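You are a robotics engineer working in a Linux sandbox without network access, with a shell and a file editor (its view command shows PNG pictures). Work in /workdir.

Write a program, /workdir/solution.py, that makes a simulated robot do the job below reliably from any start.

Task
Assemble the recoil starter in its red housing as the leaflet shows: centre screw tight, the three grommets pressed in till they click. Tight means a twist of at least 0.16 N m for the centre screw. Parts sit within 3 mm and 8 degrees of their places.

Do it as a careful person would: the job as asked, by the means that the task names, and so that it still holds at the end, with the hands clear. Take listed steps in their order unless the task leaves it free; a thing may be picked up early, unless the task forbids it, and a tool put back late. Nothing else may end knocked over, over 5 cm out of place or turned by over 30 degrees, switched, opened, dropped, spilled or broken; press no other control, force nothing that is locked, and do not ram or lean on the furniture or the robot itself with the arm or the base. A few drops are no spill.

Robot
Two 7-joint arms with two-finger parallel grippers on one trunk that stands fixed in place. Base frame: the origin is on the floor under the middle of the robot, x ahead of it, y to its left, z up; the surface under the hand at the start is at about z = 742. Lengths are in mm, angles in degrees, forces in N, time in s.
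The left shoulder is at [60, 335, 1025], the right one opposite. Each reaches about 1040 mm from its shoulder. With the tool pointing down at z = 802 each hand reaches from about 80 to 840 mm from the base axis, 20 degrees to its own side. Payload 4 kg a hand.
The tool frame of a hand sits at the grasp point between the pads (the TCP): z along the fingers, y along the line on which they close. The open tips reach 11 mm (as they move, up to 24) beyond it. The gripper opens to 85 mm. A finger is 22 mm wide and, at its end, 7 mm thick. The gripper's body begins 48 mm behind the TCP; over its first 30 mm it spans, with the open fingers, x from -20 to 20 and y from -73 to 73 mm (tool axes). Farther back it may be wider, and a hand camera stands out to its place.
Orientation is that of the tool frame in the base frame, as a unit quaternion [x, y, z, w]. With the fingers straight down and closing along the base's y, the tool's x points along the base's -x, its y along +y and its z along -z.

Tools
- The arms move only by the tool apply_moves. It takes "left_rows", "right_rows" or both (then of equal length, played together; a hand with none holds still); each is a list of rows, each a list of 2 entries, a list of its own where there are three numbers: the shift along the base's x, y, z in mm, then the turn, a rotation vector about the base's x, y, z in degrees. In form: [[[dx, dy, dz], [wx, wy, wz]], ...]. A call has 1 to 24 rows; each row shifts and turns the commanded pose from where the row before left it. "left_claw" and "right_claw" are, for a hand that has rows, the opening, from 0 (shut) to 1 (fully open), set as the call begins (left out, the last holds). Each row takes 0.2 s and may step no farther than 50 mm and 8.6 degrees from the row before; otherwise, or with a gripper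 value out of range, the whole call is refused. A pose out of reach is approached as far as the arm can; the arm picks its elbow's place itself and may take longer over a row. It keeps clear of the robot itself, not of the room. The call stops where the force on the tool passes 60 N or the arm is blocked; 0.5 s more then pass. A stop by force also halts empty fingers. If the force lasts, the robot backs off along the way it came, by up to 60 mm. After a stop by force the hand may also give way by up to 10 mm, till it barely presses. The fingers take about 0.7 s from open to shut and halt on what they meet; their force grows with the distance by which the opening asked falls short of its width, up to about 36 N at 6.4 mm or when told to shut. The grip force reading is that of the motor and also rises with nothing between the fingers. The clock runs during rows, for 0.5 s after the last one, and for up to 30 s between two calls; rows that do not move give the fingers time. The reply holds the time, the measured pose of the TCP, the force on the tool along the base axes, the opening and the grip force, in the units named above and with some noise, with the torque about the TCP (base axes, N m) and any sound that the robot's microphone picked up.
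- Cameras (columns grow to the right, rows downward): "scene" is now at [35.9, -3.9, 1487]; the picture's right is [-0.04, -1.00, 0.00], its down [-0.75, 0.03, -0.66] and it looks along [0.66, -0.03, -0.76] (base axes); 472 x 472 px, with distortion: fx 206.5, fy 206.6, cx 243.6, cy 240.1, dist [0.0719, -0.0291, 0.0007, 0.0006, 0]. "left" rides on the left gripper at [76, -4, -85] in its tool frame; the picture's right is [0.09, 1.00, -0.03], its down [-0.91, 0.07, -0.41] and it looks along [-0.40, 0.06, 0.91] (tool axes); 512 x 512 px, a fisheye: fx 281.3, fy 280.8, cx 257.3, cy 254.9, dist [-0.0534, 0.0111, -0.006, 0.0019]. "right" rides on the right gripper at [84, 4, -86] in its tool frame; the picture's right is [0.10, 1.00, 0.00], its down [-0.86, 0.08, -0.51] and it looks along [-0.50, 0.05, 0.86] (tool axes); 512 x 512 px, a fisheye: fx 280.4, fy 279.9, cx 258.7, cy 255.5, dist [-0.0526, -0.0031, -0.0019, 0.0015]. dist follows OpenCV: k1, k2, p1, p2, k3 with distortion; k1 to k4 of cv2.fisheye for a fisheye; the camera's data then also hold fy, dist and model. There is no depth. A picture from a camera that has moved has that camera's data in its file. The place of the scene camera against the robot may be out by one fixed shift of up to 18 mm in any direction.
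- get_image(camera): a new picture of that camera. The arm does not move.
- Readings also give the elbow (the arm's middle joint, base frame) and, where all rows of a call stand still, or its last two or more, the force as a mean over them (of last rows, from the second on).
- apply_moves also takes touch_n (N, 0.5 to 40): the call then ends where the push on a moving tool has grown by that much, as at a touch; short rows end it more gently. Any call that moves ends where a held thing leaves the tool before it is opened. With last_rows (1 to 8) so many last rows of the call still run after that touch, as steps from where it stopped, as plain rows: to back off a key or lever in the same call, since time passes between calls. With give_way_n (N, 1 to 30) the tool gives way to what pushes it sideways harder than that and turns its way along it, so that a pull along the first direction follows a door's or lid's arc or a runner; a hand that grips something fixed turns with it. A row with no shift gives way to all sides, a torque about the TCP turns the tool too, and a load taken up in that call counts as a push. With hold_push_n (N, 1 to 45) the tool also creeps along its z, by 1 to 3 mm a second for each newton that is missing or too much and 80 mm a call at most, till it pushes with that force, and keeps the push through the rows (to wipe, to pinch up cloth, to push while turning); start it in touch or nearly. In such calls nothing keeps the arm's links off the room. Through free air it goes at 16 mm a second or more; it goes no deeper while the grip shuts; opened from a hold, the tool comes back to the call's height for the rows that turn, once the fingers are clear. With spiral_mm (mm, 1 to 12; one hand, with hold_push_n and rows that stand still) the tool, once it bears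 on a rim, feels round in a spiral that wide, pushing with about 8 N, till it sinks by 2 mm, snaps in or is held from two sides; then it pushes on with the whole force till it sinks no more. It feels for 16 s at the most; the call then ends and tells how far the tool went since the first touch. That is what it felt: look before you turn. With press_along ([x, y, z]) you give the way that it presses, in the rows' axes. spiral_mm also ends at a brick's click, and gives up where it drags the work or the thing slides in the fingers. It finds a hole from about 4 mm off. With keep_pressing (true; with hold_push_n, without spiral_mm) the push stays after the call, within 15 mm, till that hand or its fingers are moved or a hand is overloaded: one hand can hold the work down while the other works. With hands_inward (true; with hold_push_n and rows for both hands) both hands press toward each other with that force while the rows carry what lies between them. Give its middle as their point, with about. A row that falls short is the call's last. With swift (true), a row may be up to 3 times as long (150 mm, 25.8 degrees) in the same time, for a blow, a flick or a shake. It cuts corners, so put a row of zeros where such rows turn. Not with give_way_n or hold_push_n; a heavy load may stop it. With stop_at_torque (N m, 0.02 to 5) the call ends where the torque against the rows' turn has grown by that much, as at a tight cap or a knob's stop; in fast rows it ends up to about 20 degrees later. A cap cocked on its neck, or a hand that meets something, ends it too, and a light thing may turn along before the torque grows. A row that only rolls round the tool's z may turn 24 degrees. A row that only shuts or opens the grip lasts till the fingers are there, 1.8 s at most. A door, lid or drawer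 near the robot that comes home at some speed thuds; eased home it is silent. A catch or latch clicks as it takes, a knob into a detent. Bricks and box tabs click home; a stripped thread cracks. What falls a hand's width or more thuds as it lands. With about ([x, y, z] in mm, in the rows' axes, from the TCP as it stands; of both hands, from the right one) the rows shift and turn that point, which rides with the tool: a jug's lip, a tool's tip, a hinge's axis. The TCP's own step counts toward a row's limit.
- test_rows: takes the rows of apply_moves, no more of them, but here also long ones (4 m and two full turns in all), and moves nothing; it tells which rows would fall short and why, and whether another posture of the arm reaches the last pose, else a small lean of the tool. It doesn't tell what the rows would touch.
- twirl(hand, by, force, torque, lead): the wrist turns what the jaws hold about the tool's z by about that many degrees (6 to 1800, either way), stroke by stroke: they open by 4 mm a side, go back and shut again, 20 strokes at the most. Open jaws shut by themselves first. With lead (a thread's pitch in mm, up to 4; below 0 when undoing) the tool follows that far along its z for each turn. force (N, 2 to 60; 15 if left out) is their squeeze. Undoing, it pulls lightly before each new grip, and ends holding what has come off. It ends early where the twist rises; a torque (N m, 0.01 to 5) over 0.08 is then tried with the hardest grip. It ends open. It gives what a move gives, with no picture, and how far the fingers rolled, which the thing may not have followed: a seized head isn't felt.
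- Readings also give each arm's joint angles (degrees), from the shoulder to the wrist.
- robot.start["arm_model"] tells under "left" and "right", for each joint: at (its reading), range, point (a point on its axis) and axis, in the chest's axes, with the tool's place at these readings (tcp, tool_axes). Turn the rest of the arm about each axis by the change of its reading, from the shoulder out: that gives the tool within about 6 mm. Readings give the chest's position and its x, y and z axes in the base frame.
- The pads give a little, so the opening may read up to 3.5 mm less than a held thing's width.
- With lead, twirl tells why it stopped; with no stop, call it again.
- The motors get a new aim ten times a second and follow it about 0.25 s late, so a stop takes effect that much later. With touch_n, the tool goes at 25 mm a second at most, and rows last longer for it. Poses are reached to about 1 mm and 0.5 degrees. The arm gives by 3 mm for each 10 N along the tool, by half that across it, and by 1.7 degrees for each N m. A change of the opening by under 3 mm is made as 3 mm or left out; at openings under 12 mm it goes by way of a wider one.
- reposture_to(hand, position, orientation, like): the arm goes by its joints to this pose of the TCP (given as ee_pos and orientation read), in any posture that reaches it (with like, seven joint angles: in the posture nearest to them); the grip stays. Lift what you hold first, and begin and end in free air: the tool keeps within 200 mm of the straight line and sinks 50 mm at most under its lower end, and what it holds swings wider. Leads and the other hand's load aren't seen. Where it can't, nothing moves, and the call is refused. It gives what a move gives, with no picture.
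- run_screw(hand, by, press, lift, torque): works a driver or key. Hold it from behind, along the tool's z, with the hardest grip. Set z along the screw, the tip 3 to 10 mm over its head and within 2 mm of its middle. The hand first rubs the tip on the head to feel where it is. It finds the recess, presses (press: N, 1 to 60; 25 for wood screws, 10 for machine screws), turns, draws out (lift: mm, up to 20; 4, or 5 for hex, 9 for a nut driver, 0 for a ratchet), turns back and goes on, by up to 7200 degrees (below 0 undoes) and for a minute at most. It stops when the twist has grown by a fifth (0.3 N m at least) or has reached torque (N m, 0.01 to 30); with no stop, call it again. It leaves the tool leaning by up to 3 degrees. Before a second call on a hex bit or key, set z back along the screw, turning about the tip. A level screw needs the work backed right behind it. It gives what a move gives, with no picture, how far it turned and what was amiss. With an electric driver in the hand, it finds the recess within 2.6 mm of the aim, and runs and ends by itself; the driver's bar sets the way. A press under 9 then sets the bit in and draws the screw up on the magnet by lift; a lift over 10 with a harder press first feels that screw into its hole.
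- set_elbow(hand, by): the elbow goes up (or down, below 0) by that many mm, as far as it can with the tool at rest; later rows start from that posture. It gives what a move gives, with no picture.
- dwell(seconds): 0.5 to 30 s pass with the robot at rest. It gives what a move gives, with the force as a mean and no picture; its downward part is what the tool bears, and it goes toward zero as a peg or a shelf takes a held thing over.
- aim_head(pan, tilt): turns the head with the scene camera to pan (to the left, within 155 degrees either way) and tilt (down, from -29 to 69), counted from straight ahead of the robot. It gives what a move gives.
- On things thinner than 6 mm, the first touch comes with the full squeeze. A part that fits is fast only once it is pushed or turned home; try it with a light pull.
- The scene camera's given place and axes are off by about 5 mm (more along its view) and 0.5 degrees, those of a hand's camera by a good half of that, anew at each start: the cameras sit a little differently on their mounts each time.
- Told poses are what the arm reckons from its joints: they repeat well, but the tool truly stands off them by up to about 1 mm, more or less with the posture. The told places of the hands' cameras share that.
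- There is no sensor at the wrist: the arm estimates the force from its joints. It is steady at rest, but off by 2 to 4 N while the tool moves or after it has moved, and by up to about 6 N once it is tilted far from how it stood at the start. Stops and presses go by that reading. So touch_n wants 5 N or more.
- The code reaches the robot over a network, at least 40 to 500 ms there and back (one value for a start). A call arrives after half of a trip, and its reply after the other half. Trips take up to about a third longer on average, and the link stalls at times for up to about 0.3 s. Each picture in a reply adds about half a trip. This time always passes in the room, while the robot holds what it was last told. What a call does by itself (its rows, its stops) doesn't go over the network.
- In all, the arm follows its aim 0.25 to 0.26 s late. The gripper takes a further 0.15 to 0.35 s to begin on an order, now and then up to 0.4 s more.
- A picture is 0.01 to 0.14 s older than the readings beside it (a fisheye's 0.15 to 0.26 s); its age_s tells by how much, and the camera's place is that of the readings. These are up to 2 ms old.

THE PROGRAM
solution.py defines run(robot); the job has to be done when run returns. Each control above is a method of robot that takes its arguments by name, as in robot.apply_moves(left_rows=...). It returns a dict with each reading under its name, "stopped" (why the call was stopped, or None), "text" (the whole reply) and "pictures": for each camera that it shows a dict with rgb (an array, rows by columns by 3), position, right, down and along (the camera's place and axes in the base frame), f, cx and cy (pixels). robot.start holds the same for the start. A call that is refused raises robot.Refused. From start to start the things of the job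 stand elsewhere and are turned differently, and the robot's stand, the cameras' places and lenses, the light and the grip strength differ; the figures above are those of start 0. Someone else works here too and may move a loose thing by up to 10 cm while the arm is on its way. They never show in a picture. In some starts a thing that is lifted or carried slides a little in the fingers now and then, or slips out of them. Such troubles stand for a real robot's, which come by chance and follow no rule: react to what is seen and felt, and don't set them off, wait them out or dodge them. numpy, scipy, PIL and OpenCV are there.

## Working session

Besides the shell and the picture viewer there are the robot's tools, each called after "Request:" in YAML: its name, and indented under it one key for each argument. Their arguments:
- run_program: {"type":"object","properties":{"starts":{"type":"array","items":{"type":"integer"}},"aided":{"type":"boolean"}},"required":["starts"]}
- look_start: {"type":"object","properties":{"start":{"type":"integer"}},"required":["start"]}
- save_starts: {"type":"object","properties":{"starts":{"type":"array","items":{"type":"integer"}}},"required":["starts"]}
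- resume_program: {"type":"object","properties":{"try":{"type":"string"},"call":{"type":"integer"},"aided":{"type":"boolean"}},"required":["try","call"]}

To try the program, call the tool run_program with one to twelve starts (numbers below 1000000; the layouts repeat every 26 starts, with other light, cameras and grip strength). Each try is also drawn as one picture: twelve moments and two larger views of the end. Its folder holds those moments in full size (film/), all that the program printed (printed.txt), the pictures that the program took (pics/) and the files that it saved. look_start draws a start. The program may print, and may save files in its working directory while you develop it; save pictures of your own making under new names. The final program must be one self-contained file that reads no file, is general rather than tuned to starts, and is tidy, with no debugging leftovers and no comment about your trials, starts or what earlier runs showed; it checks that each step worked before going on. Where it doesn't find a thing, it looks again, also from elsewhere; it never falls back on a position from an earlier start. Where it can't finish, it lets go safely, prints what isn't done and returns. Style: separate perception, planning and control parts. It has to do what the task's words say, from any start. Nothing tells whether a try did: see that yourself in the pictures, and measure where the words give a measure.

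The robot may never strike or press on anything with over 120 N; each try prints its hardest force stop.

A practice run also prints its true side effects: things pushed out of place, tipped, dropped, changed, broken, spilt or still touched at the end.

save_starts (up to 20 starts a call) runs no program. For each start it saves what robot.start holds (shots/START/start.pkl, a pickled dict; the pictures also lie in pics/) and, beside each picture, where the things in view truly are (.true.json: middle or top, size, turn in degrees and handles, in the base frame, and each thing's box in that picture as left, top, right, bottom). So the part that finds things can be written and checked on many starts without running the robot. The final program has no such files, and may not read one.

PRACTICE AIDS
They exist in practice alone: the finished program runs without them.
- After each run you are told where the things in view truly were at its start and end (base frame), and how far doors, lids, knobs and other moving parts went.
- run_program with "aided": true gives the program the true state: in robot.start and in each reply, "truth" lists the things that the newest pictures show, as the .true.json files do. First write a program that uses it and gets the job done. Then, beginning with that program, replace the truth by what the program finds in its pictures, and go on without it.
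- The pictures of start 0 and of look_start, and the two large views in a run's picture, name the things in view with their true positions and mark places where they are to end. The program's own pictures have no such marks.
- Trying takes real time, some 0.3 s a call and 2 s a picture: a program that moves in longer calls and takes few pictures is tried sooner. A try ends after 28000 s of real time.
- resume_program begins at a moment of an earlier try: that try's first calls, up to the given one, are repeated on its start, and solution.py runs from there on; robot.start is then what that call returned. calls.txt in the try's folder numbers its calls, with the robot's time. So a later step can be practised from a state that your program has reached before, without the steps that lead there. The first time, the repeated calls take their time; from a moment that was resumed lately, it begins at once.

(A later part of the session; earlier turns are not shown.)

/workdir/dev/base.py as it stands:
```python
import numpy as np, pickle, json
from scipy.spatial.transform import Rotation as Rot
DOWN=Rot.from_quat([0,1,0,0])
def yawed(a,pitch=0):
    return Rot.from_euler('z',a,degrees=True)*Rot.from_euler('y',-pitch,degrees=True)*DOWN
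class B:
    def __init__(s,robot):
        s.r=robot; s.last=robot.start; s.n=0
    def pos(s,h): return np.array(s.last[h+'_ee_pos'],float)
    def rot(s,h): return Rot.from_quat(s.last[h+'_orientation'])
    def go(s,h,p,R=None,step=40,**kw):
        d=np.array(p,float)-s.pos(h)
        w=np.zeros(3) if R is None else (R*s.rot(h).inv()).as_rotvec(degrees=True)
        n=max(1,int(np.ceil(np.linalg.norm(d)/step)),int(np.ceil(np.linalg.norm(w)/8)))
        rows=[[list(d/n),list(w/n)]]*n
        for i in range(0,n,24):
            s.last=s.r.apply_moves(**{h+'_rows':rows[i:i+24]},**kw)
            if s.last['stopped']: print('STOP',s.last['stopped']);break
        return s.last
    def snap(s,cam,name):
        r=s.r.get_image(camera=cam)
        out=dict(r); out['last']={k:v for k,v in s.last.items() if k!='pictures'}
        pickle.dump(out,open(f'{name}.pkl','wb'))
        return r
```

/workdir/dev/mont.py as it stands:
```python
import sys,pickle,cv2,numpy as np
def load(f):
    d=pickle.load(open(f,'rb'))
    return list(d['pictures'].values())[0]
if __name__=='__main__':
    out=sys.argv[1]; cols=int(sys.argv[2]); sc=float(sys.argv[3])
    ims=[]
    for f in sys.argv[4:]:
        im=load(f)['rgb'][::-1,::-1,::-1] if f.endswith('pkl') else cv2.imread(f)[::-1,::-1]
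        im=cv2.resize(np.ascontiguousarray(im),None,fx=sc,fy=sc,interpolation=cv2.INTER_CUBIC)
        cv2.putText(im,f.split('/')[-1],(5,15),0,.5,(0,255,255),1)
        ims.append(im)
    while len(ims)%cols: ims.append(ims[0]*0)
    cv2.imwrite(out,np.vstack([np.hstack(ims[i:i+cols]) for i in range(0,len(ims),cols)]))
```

```bash
cd /workdir && cat dev/base.py > solution.py; cat >> solution.py <<'E'
def u(a): return np.array([np.cos(np.radians(a)),np.sin(np.radians(a)),0])
def run(robot):
    b=B(robot)
    TT=robot.start['truth']
    T={t['name']:t for t in TT}
    h=np.array(T['red starter housing']['centre']); z0=T['red starter housing']['foot_top_z'][0]
    b.go('right',[350,-420,1050])
    b.go('left',[680,80,1000],yawed(0,45))
    r=b.snap('left','leaf0')
    L=[t for t in r['truth'] if t['name']=='recoil starter leaflet'][0]; print(L)
    c=np.array(L['centre']); a=L['yaw']+90
    k=1
    for dz in (120,40):
      for dy in (140,50,-40,-130):
        b.go('left',c-u(a)*(45-dz*0.2)+u(a+90)*dy+[0,0,dz],yawed(a,45))
        b.snap('left',f'leaf{k}');k+=1
    b.go('left',[650,80,950],yawed(0,20))
    items=[('housing',T['red starter housing']),('cassette',T['spring cassette']),('pulley',T['white rope pulley']),('plate',T['gold friction plate']),('shim',T['starter shim'])]
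    for n,t in items:
        c=np.array(t['centre']); c[2]=z0
        b.go('left',c+[0,0,130],yawed(0,0))
        for yaw in ((0,60,120,180,240) if n in('housing','pulley','shim') else (0,90)):
            b.go('left',c+u(yaw)*(45)+[0,0,75 if n=='housing' else 62],yawed(yaw,0))
            b.snap('left',f'{n}_{yaw}')
        b.go('left',c+[0,0,110],yawed(100,0))
        for yaw in (30,):
            b.go('left',c+u(yaw)*20+[0,0,110],yawed(yaw,35))
            b.go('left',c+u(yaw)*20+[0,0,68 if n=='housing' else 50],yawed(yaw,35),touch_n=10)
            b.snap('left',f'{n}_side{yaw}')
            b.go('left',c+u(yaw)*20+[0,0,130],yawed(yaw,35))
    for n in ['centre screw','rubber grommet']:
        c=np.array(T[n]['centre']); c[2]=z0
        if n=='rubber grommet': c[1]+=35;c[0]-=20
        else: c[1]+=20;c[0]-=20
        for yaw,pitch,off,hh in ((-20,10,60,48),(-30,35,45,50),(-30,35,10,50)):
            b.go('left',c+u(yaw)*off+[0,0,90],yawed(yaw,pitch))
            b.go('left',c+u(yaw)*off+[0,0,hh],yawed(yaw,pitch),touch_n=10)
            b.snap('left',f'{n.split()[-1]}_{pitch}_{off}')
            b.go('left',c+u(yaw)*off+[0,0,90],yawed(yaw,pitch))
    b.go('left',[450,300,z0+80],yawed(0,0))
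    for o in (1,.8,.6,.4,.2,.1,0):
        b.last=robot.apply_moves(left_rows=[[[0,0,0],[0,0,0]]],left_claw=o)
        print(o,b.last['time'],b.last['left_width'],b.last['left_grip_force'],b.last['left_ee_pos'])
        b.snap('left',f'claw{o}')
E
```

```text
(no output)
```

Request:
run_program:
  starts: [53]
  aided: true

```text
start 53: the program ran to its end; ended at 188 s after 127 calls; force stops 0; side effects: none; picture: runs/005_start53/film.png
truly, at the start (base frame, mm): red starter housing middle [540.0, 53.0, 762.0], turned -114.0 degrees; spring cassette middle [534.0, 364.0, 745.0], turned -40.0 degrees; starter shim middle [590.0, -65.0, 756.0], turned -86.0 degrees; white rope pulley middle [619.0, 250.0, 752.0], turned -99.0 degrees; black pawl middle [681.0, -50.0, 753.0], turned 9.0 degrees; black pawl middle [638.0, -84.0, 753.0], turned -15.0 degrees; friction spring middle [609.0, -111.0, 753.0], turned -121.0 degrees; gold friction plate middle [489.0, 195.0, 744.0], turned -75.0 degrees; centre screw middle [676.0, -101.0, 757.0], turned -84.0 degrees; rubber grommet middle [523.0, -65.0, 758.0], turned -87.0 degrees; rubber grommet middle [509.0, -123.0, 757.0], turned -107.0 degrees; rubber grommet middle [542.0, -141.0, 757.0], turned -82.0 degrees; new filter middle [492.0, 475.0, 764.0], turned -56.0 degrees; scrap tray middle [657.0, 447.0, 755.0], turned -80.0 degrees; cross screwdriver middle [726.0, 45.0, 754.0], turned -74.0 degrees; orange ring nut middle [619.0, -321.0, 750.0], turned -37.0 degrees
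truly, at the end (base frame, mm): red starter housing middle [540.0, 53.0, 762.0], turned -114.0 degrees; spring cassette middle [534.0, 364.0, 745.0], turned -40.0 degrees; starter shim middle [590.0, -65.0, 756.0], turned -86.0 degrees; white rope pulley middle [619.0, 250.0, 752.0], turned -99.0 degrees; black pawl middle [681.0, -50.0, 753.0], turned 9.0 degrees; black pawl middle [638.0, -84.0, 753.0], turned -15.0 degrees; friction spring middle [609.0, -111.0, 753.0], turned -121.0 degrees; gold friction plate middle [489.0, 195.0, 744.0], turned -75.0 degrees; centre screw middle [676.0, -101.0, 757.0], turned -84.0 degrees; rubber grommet middle [523.0, -65.0, 758.0], turned -87.0 degrees; rubber grommet middle [509.0, -123.0, 757.0], turned -107.0 degrees; rubber grommet middle [542.0, -141.0, 757.0], turned -82.0 degrees; new filter middle [492.0, 475.0, 764.0], turned -56.0 degrees; scrap tray middle [657.0, 447.0, 755.0], turned -80.0 degrees; iron impeller middle [507.0, -420.0, 753.0], turned -41.0 degrees; cream diffuser middle [496.0, -566.0, 765.0], turned -31.0 degrees
{'name': 'recoil starter leaflet', 'centre': [888.0, 105.0, 882.0], 'size': [453.0, 208.0, 286.0], 'yaw': -85.0, 'tilt': 0, 'foot_top_z': [739.0, 1025.0]}
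1 176.7 85.2 0.1 [450.0, 299.8, 819.2]
0.8 178.4 68.4 0.1 [450.1, 299.8, 819.3]
0.6 180.1 51.2 0.1 [450.1, 299.8, 819.3]
0.4 182.2 34.4 0.0 [450.1, 299.8, 819.3]
0.2 183.9 17.2 0.2 [450.1, 299.8, 819.3]
0.1 185.6 8.8 0.1 [450.1, 299.8, 819.3]
0 187.2 0.0 25.1 [450.1, 299.8, 819.3]
```

```bash
cd /workdir; R=runs/005_start53; python3 dev/mont.py pics/a.png 3 1 $R/leaf[0-8].pkl
```

```text
(no output)
```

View /workdir/pics/a.png

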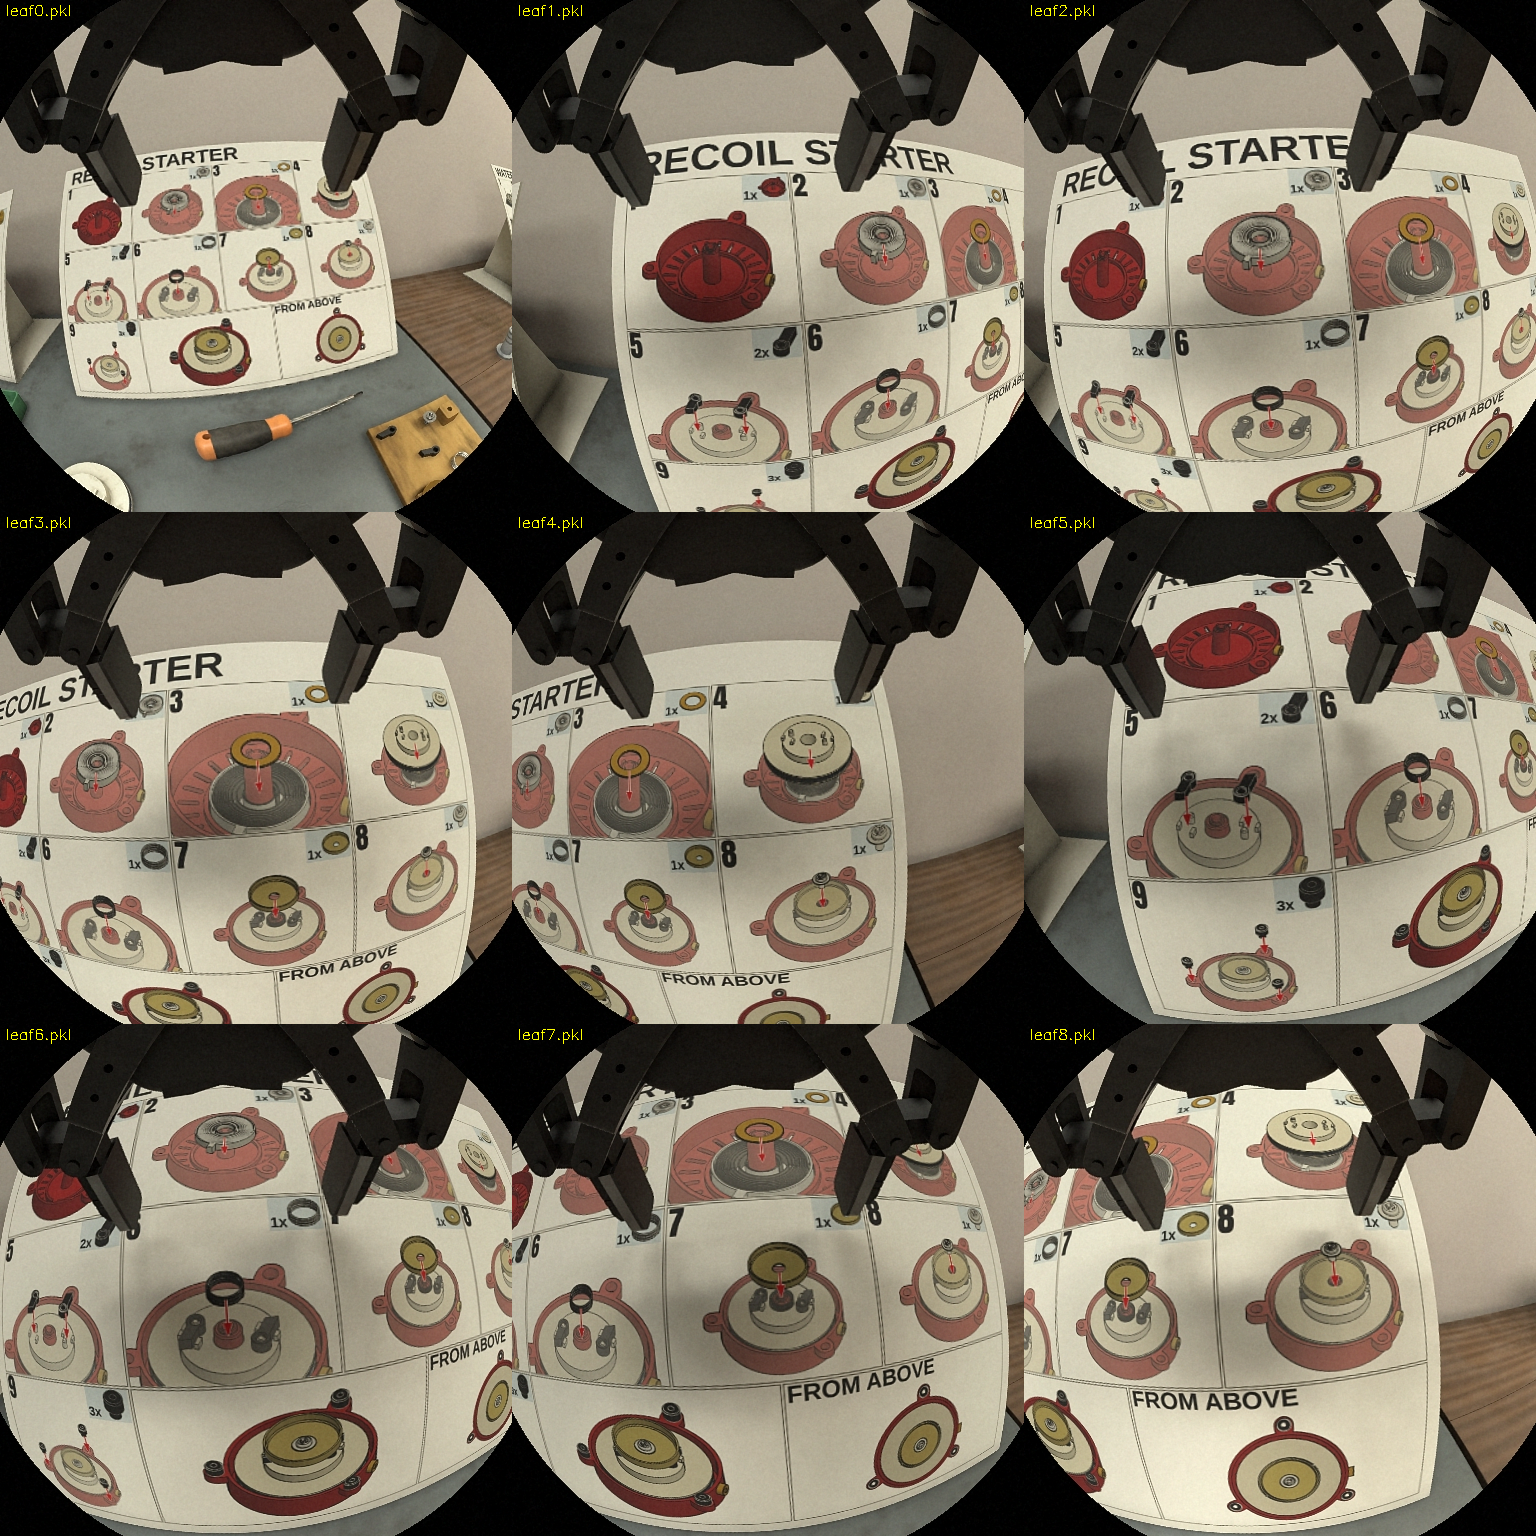

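```bash
cd /workdir && R=runs/005_start53; ls $R/*.pkl | xargs -n1 basename | tr '\n' ' '; cat > dev/crop.py <<'E'
import sys,pickle,cv2,numpy as np
from mont import load
out=sys.argv[1]; cols=int(sys.argv[2]); sc=float(sys.argv[3]); x0,y0,x1,y1=map(int,sys.argv[4].split(','))
ims=[]
for f in sys.argv[5:]:
    im=load(f)['rgb'][::-1,::-1,::-1] if f.endswith('pkl') else cv2.imread(f)[::-1,::-1]
    im=cv2.resize(np.ascontiguousarray(im[y0:y1,x0:x1]),None,fx=sc,fy=sc,interpolation=cv2.INTER_CUBIC)
    cv2.putText(im,f.split('/')[-1],(5,15),0,.5,(0,255,255),1)
    ims.append(im)
while len(ims)%cols: ims.append(ims[0]*0)
cv2.imwrite(out,np.vstack([np.hstack(ims[i:i+cols]) for i in range(0,len(ims),cols)]))
E
python3 dev/crop.py pics/a.png 2 2.2 90,150,420,400 $R/*side30.pkl $R/screw_35_45.pkl
```

```text
cassette_0.pkl cassette_90.pkl cassette_side30.pkl claw0.1.pkl claw0.2.pkl claw0.4.pkl claw0.6.pkl claw0.8.pkl claw0.pkl claw1.pkl grommet_10_60.pkl grommet_35_10.pkl grommet_35_45.pkl housing_0.pkl housing_120.pkl housing_180.pkl housing_240.pkl housing_60.pkl housing_side30.pkl leaf0.pkl leaf1.pkl leaf2.pkl leaf3.pkl leaf4.pkl leaf5.pkl leaf6.pkl leaf7.pkl leaf8.pkl plate_0.pkl plate_90.pkl plate_side30.pkl pulley_0.pkl pulley_120.pkl pulley_180.pkl pulley_240.pkl pulley_60.pkl pulley_side30.pkl screw_10_60.pkl screw_35_10.pkl screw_35_45.pkl shim_0.pkl shim_120.pkl shim_180.pkl shim_240.pkl shim_60.pkl shim_side30.pkl 
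```

View /workdir/pics/a.png

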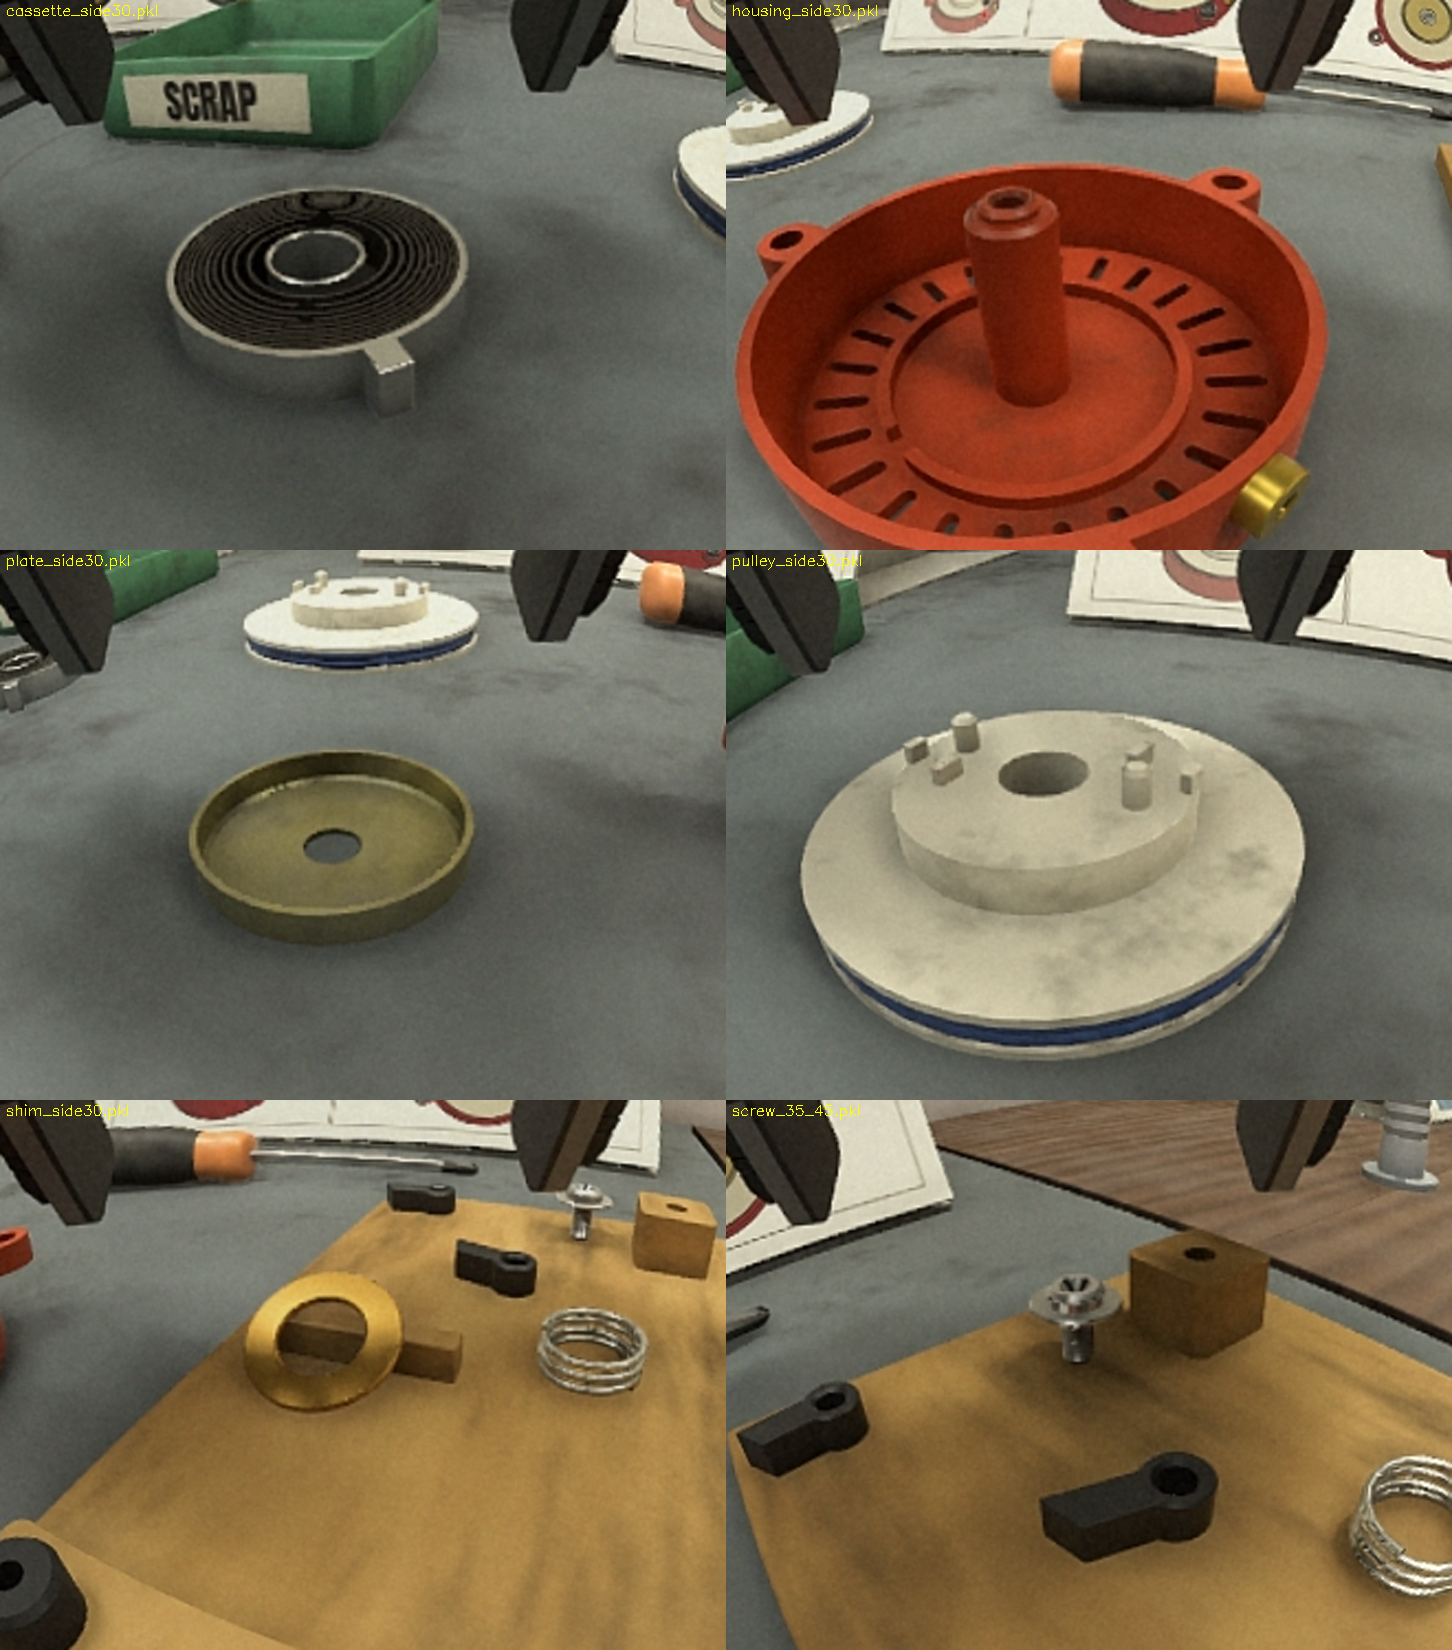

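```bash
cd /workdir && R=runs/005_start53; python3 dev/mont.py pics/a.png 3 1 $R/grommet*.pkl $R/claw1.pkl $R/claw0.6.pkl $R/claw0.4.pkl $R/claw0.2.pkl $R/claw0.1.pkl $R/claw0.pkl
```

```text
(no output)
```

View /workdir/pics/a.png

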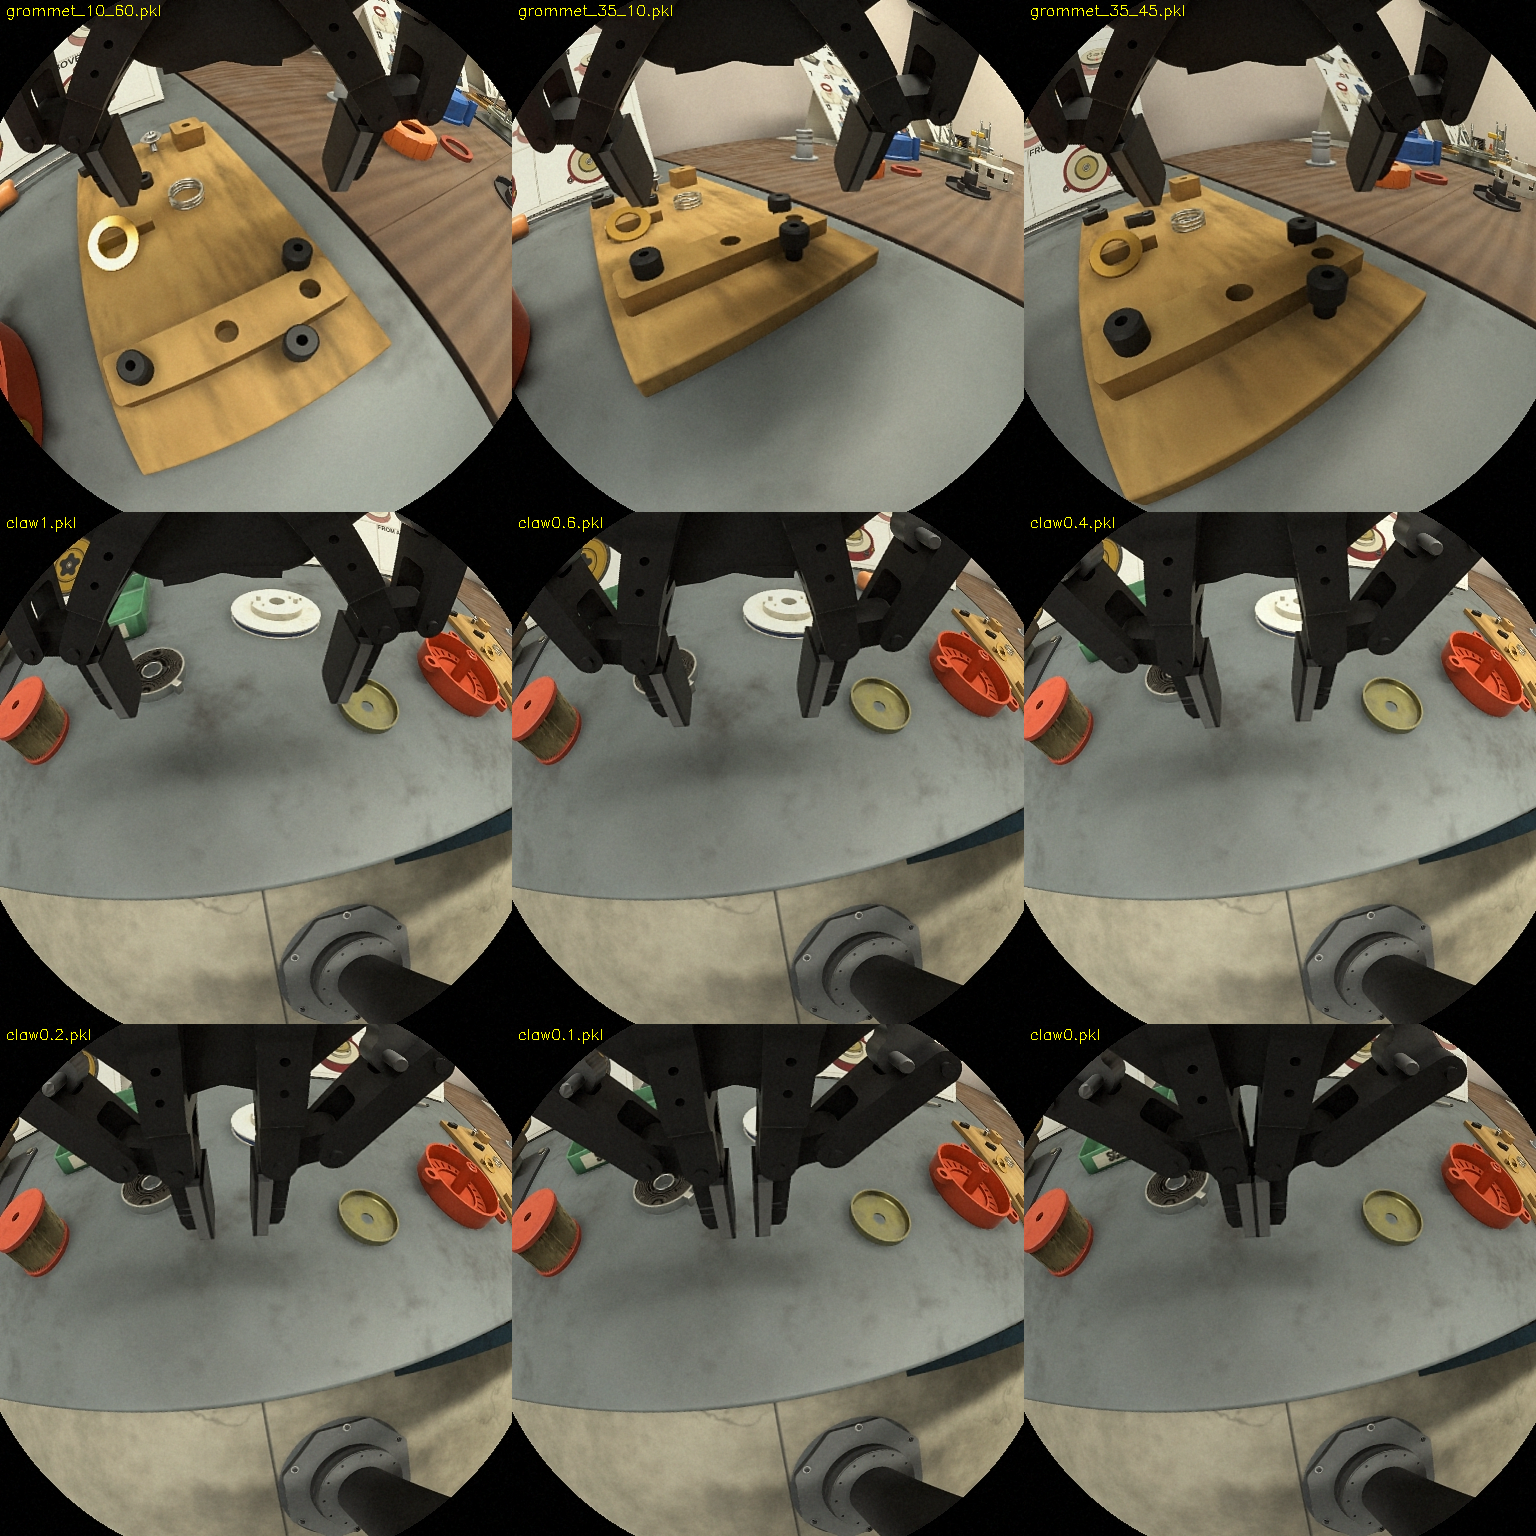

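```bash
cd /workdir && cat > dev/geo.py <<'E'
import numpy as np, cv2, pickle, json
from scipy.spatial.transform import Rotation as Rot
class View:
    def __init__(s,pic,fix=np.zeros(6)):
        s.rgb=pic['rgb']; s.R0=np.array([pic['right'],pic['down'],pic['along']],float).T
        s.R0=Rot.from_matrix(s.R0).as_matrix()
        s.p0=np.array(pic['position'],float); s.f=np.array([pic['f'],pic['fy']]); s.c=np.array([pic['cx'],pic['cy']]); s.k=np.array(pic['dist'])
        s.setfix(fix)
    def setfix(s,fix):
        s.R=s.R0@Rot.from_rotvec(fix[3:6],degrees=True).as_matrix(); s.p=s.p0+s.R0@fix[:3]
        s.fs=1+fix[6]/100 if len(fix)>6 else 1
        s.dc=np.array(fix[7:9]) if len(fix)>8 else 0
    def project(s,P):
        q=(np.asarray(P,float)-s.p)@s.R
        r=np.hypot(q[...,0],q[...,1])+1e-9; t=np.arctan2(r,q[...,2]); t2=t*t; k=s.k
        d=t*(1+t2*(k[0]+t2*(k[1]+t2*(k[2]+t2*k[3]))))
        return q[...,:2]*(d/r)[...,None]*s.f*s.fs+s.c+s.dc
    def rays(s,uv):
        m=(np.asarray(uv,float)-s.c-s.dc)/s.f/s.fs; d=np.linalg.norm(m,axis=-1)+1e-9; t=d.copy(); k=s.k
        for _ in range(10):
            t2=t*t; t=d/(1+t2*(k[0]+t2*(k[1]+t2*(k[2]+t2*k[3]))))
        q=np.concatenate([m*(np.sin(t)/d)[...,None],np.cos(t)[...,None]],-1)
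        return q@s.R.T
    def top(s,c,half,res,yaw=0):
        g=np.arange(-half,half+1e-6,res); X,Y=np.meshgrid(g,-g)
        P=np.stack([X,Y,0*X],-1)@Rot.from_euler('z',yaw,degrees=True).as_matrix().T+c
        uv=s.project(P).astype(np.float32)
        return cv2.remap(s.rgb,uv[...,0],uv[...,1],cv2.INTER_CUBIC)
def lv(f,fix=np.zeros(6)):
    d=pickle.load(open(f,'rb')); h,p=list(d['pictures'].items())[0]
    v=View(p,fix); v.last=d['last']; v.hand=h; v.name=f.split('/')[-1]
    return v
def grid(im,half,res,step=5):
    im=im.copy()
    for g in np.arange(-(half//step)*step,half+1e-6,step):
        i=int(round((g+half)/res))
        for j in np.arange(-(half//step)*step,half+1e-6,step):
            cv2.circle(im,(i,int(round((j+half)/res))),1 if g or j else 2,(0,255,255),-1)
    return im
def save(name,ims,cols):
    ims=list(ims)
    while len(ims)%cols: ims.append(ims[0]*0)
    cv2.imwrite(name,np.vstack([np.hstack(ims[i:i+cols]) for i in range(0,len(ims),cols)])[:,:,::-1])
E
cd dev && python3 -c "
from geo import *
R='../runs/005_start53/'
ims=[]
for n,c,half,yaw in [('housing_0',[540,53,769],75,-114),('housing_180',[540,53,745],75,-114),('cassette_0',[534,364,750],37.5,-40),('pulley_0',[619,250,761],37.5,-99),('plate_0',[489,195,748],37.5,0),('screw_10_60',[638,-84,756],18.75,-15)]:
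    v=lv(R+n+'.pkl'); res=half/300
    ims.append(grid(v.top(np.array(c),half,res,yaw),half,res,10 if half>40 else 5))
save('../pics/a.png',ims,3)
"
```

```text
(no output)
```

View /workdir/pics/a.png

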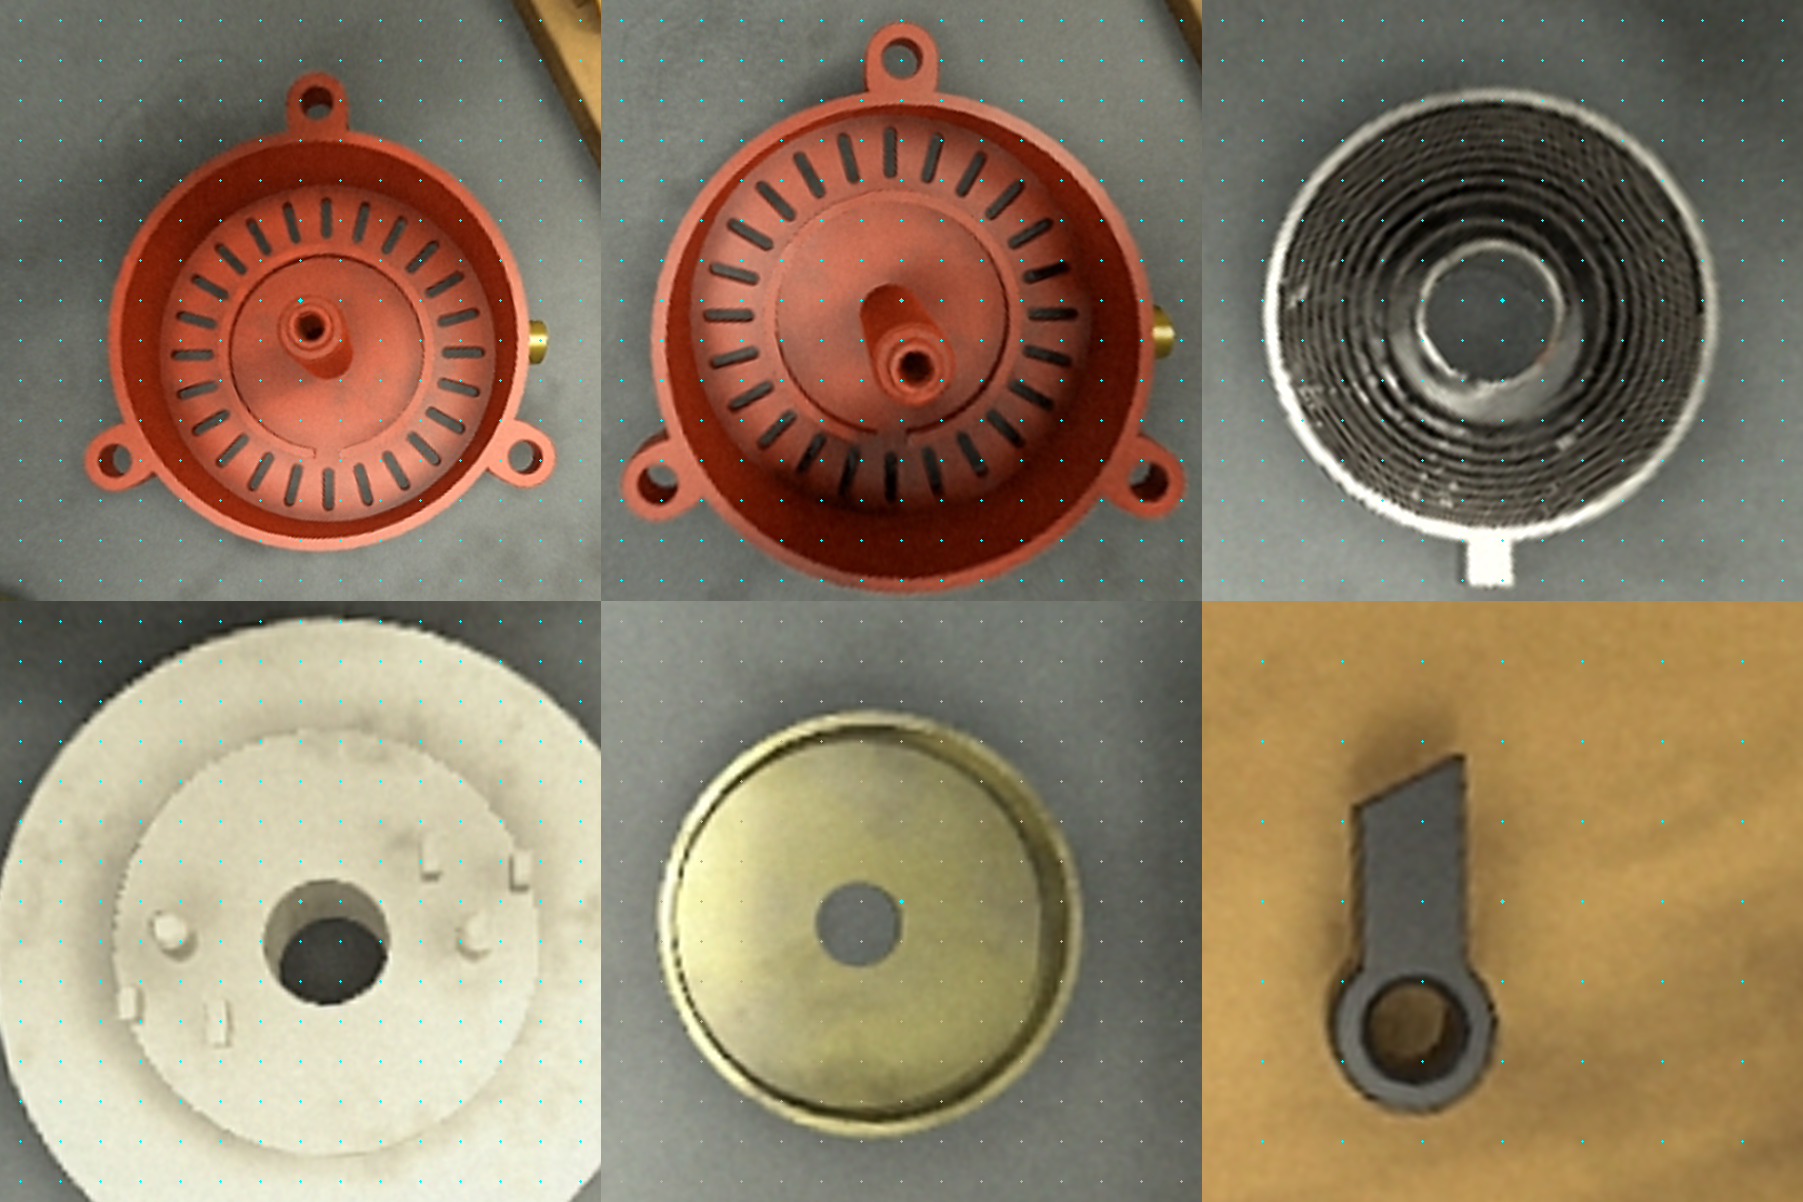

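```bash
cd /workdir/dev && cat > efit.py <<'E'
from geo import *
from scipy.optimize import least_squares
def circle(r,z,c=(0,0),n=None,a0=0,a1=360):
    n=n or 48
    a=np.radians(a0+(a1-a0)*(np.arange(n)+.5)/n)
    P=np.stack([c[0]+r*np.cos(a),c[1]+r*np.sin(a),z+0*a],1); T=np.stack([-np.sin(a),np.cos(a),0*a],1)
    return P,T
def line(a,b,n=6):
    a=np.array(a,float);b=np.array(b,float); t=(np.arange(n)+.5)/n
    return a+t[:,None]*(b-a),np.tile((b-a)/np.linalg.norm(b-a),(n,1))
def tube(r0,r1,z0,z1,c=(0,0)):
    def f(Q,m):
        r=np.hypot(Q[...,0]-c[0],Q[...,1]-c[1]); return (r>(r0+m if r0 else -1))&(r<r1-m)&(Q[...,2]>z0+m)&(Q[...,2]<z1-m)
    return f
def box(lo,hi):
    def f(Q,m): return ((Q>np.array(lo)+m)&(Q<np.array(hi)-m)).all(-1)
    return f
ST=np.concatenate([np.arange(.5,10,.5),np.arange(10,110,1.5)])
def visible(P,eye,solids):
    d=eye-P; d/=np.linalg.norm(d,axis=1)[:,None]
    Q=P[:,None]+d[:,None]*ST[None,:,None]; h=np.zeros(len(P),bool)
    for s in solids: h|=s(Q,.02).any(1)
    return ~h
def search(v,uv,n,rng):
    if not hasattr(v,'img'): v.img=cv2.GaussianBlur(v.rgb.astype(np.float32),(0,0),.6)
    s=np.arange(-rng-1,rng+1.01,.5); t=np.stack([-n[:,1],n[:,0]],1)
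    pr=0
    for k in (-1,0,1):
        q=(uv[:,None]+n[:,None]*s[None,:,None]+k*t[:,None]).astype(np.float32)
        pr=pr+cv2.remap(v.img,q[...,0],q[...,1],cv2.INTER_CUBIC)/3
    g=np.linalg.norm(pr[:,2:]-pr[:,:-2],axis=2); s=s[1:-1]
    pk=(g[:,1:-1]>=g[:,:-2])&(g[:,1:-1]>g[:,2:])
    sc=pk*np.sqrt(g[:,1:-1])*np.exp(-.5*(s[1:-1]/rng)**2*2)
    j=sc.argmax(1)+1; i=np.arange(len(uv))
    a,b,c=g[i,j-1],g[i,j],g[i,j+1]
    off=s[j]+.25*(a-c)/np.minimum(a-2*b+c,-1e-6)
    st=b*(sc.max(1)>0)
    return np.where(st>0,off,0),st
def fit(build,par,free,views,ranges=(8,5,3,2,1.5,1.5),prior={},verbose=True):
    par=dict(par)
    def world(p):
        edges,solids=build(p)
        P=np.vstack([e[0] for e in edges]); T=np.vstack([e[1] for e in edges])
        R=(Rot.from_rotvec([p.get('tx',0),p.get('ty',0),0],degrees=True)*Rot.from_euler('z',p['yaw'],degrees=True)).as_matrix(); o=np.array([p['x'],p['y'],p['z']])
        for v in views: v.setfix(np.array([p.get(f'c{i}',0) for i in range(9)]))
        return P,T,R,o,solids
    for rng in ranges:
        P,T,R,o,solids=world(par); obs=[]
        for v in views:
            W=P@R.T+o; uv=v.project(W); t=v.project(W+.1*T@R.T)-uv; t/=np.linalg.norm(t,axis=1)[:,None]; n=np.stack([t[:,1],-t[:,0]],1)
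            ok=visible(P,(v.p-o)@R,solids)&(np.linalg.norm(uv-256,axis=1)<270)&(uv>4).all(1)&(uv<508).all(1)
            off,st=search(v,uv,n,rng); w=ok*np.clip((st-3)/15,0,1)
            obs.append((uv+n*off[:,None],n,w,uv,ok))
        def res(x):
            p=dict(par,**dict(zip(free,x))); P,T,R,o,_=world(p); W=P@R.T+o
            r=[w*((v.project(W)-q)*n).sum(1) for v,(q,n,w,_,_) in zip(views,obs)]
            r.append([(p[k]-m)/s for k,(m,s) in prior.items()]); r.append((x-x0)*.05)
            return np.concatenate(r)
        x0=np.array([par[k] for k in free],float)
        sol=least_squares(res,x0,loss='cauchy',f_scale=max(.3,rng/5),diff_step=None,max_nfev=8)
        par.update(zip(free,sol.x))
    r=sol.fun[sol.fun!=0]
    if verbose: print('med',np.median(abs(r)).round(3),{k:round(float(par[k]),2) for k in free})
    return par,obs
def draw(name,views,obs,cols=3,size=600):
    ims=[]
    for v,(q,n,w,uv,ok) in zip(views,obs):
        lo=uv[ok].min(0);hi=uv[ok].max(0); c=(lo+hi)/2; h=(hi-lo).max()/2+8; k=size/2/h
        M=np.array([[-k,0,size/2+k*c[0]],[0,-k,size/2+k*c[1]]])
        im=cv2.warpAffine(v.rgb,M,(size,size),flags=cv2.INTER_CUBIC)
        for p,ww in zip(uv[ok],w[ok]): cv2.circle(im,tuple(np.round((M@[*p,1])*16).astype(int)),16,(0,255,255) if ww>.2 else (0,0,255),-1,cv2.LINE_AA,4)
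        ims.append(im)
    save(name,ims,cols)
E
cat > m1.py <<'E'
from efit import *
R='../runs/005_start53/'
def housing(p):
    E=[circle(p['Ro'],p['H'],n=120),circle(p['Ri'],p['H'],n=120)]
    S=[tube(p['Ri'],p['Ro'],0,p['H']),tube(0,7.2,0,43),tube(0,p['Ro'],0,3)]
    for a in (90,210,330):
        c=p['Re']*np.array([np.cos(np.radians(a)),np.sin(np.radians(a))])
        E+=[circle(p['eh'],p['H'],c,24),circle(p['eo'],p['H'],c,20,a-90,a+90)]
    if 'ph' in p:
        E+=[circle(p['ph'],p['pz'],n=24),circle(p['pr'],p['pz2'],n=32),circle(p['br'],p['bz'],n=32),circle(p['sr'],p['sz'],n=60,a0=-80,a1=260),circle(p['sr2'],p['sz'],n=60,a0=-80,a1=260),circle(p['fr'],p['fz'],n=100),circle(p['gr'],p['gz'],n=100)]
        S+=[tube(p['sr'],p['sr2'],0,p['sz'])]
    return E,S
views=[lv(R+f'housing_{k}.pkl') for k in (0,60,120,180,240,'side30')]
par=dict(x=533,y=56,z=739,yaw=-114,Ro=52.5,Ri=49.5,H=30,Re=60,eh=4.3,eo=7.5,**{f'c{i}':0 for i in range(9)})
C=[f'c{i}' for i in range(6)]
par,obs=fit(housing,par,['x','y','z','yaw']+C[:2],views,(12,8,5,3))
par,obs=fit(housing,par,['x','y','z','yaw','Ro','Ri','Re','eh','eo']+C,views,(5,3,2,2,1.5))
par.update(ph=2.7,pz=45,pr=7.2,pz2=42,br=4.8,bz=45,sr=29.2,sz=6,sr2=32.5,fr=49.5,fz=3,gr=52.5,gz=0)
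par,obs=fit(housing,par,['x','y','z','yaw','Ro','Ri','Re','eh','eo','ph','pz','pr','pz2','br','bz','sr','sz','sr2','fr','fz']+C,views,(3,2,2,1.5,1.5))
draw('../pics/a.png',views,obs)
pickle.dump(par,open('h53.pkl','wb'))
par,obs=fit(housing,par,['x','y','z','yaw','Ro','Ri','Re','eh','eo','ph','pz','pr','pz2','br','bz','sr','sz','sr2','fr','fz','c6','c7','c8']+C,views,(2,1.5,1.5))
E
time python3 m1.py
```

```text
med 0.985 {'x': 534.15, 'y': 54.85, 'z': 736.73, 'yaw': -114.0, 'c0': 1.03, 'c1': 2.58}
med 0.31 {'x': 533.76, 'y': 54.57, 'z': 736.85, 'yaw': -112.62, 'Ro': 51.51, 'Ri': 51.51, 'Re': 61.48, 'eh': 4.4, 'eo': 7.73, 'c0': -0.62, 'c1': 3.15, 'c2': -0.65, 'c3': -0.05, 'c4': 1.32, 'c5': -0.68}
med 0.331 {'x': 533.73, 'y': 54.55, 'z': 736.76, 'yaw': -112.66, 'Ro': 51.51, 'Ri': 51.51, 'Re': 61.48, 'eh': 4.4, 'eo': 7.73, 'ph': 2.98, 'pz': 45.68, 'pr': 7.61, 'pz2': 43.13, 'br': 4.29, 'bz': 44.41, 'sr': 29.72, 'sz': 5.2, 'sr2': 31.4, 'fr': 48.23, 'fz': 5.62, 'c0': -0.56, 'c1': 2.89, 'c2': -0.6, 'c3': -0.13, 'c4': 1.3, 'c5': -0.67}
med 0.32 {'x': 533.74, 'y': 54.57, 'z': 736.54, 'yaw': -112.8, 'Ro': 51.52, 'Ri': 51.52, 'Re': 61.52, 'eh': 4.4, 'eo': 7.7, 'ph': 2.92, 'pz': 45.49, 'pr': 7.71, 'pz2': 43.06, 'br': 4.06, 'bz': 44.24, 'sr': 29.81, 'sz': 4.96, 'sr2': 31.26, 'fr': 48.21, 'fz': 5.7, 'c6': -0.02, 'c7': -4.76, 'c8': -1.06, 'c0': -0.61, 'c1': 2.4, 'c2': -0.42, 'c3': -0.03, 'c4': 0.27, 'c5': -0.62}
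real	0m2.895s
user	0m5.351s
sys	0m0.092s
```

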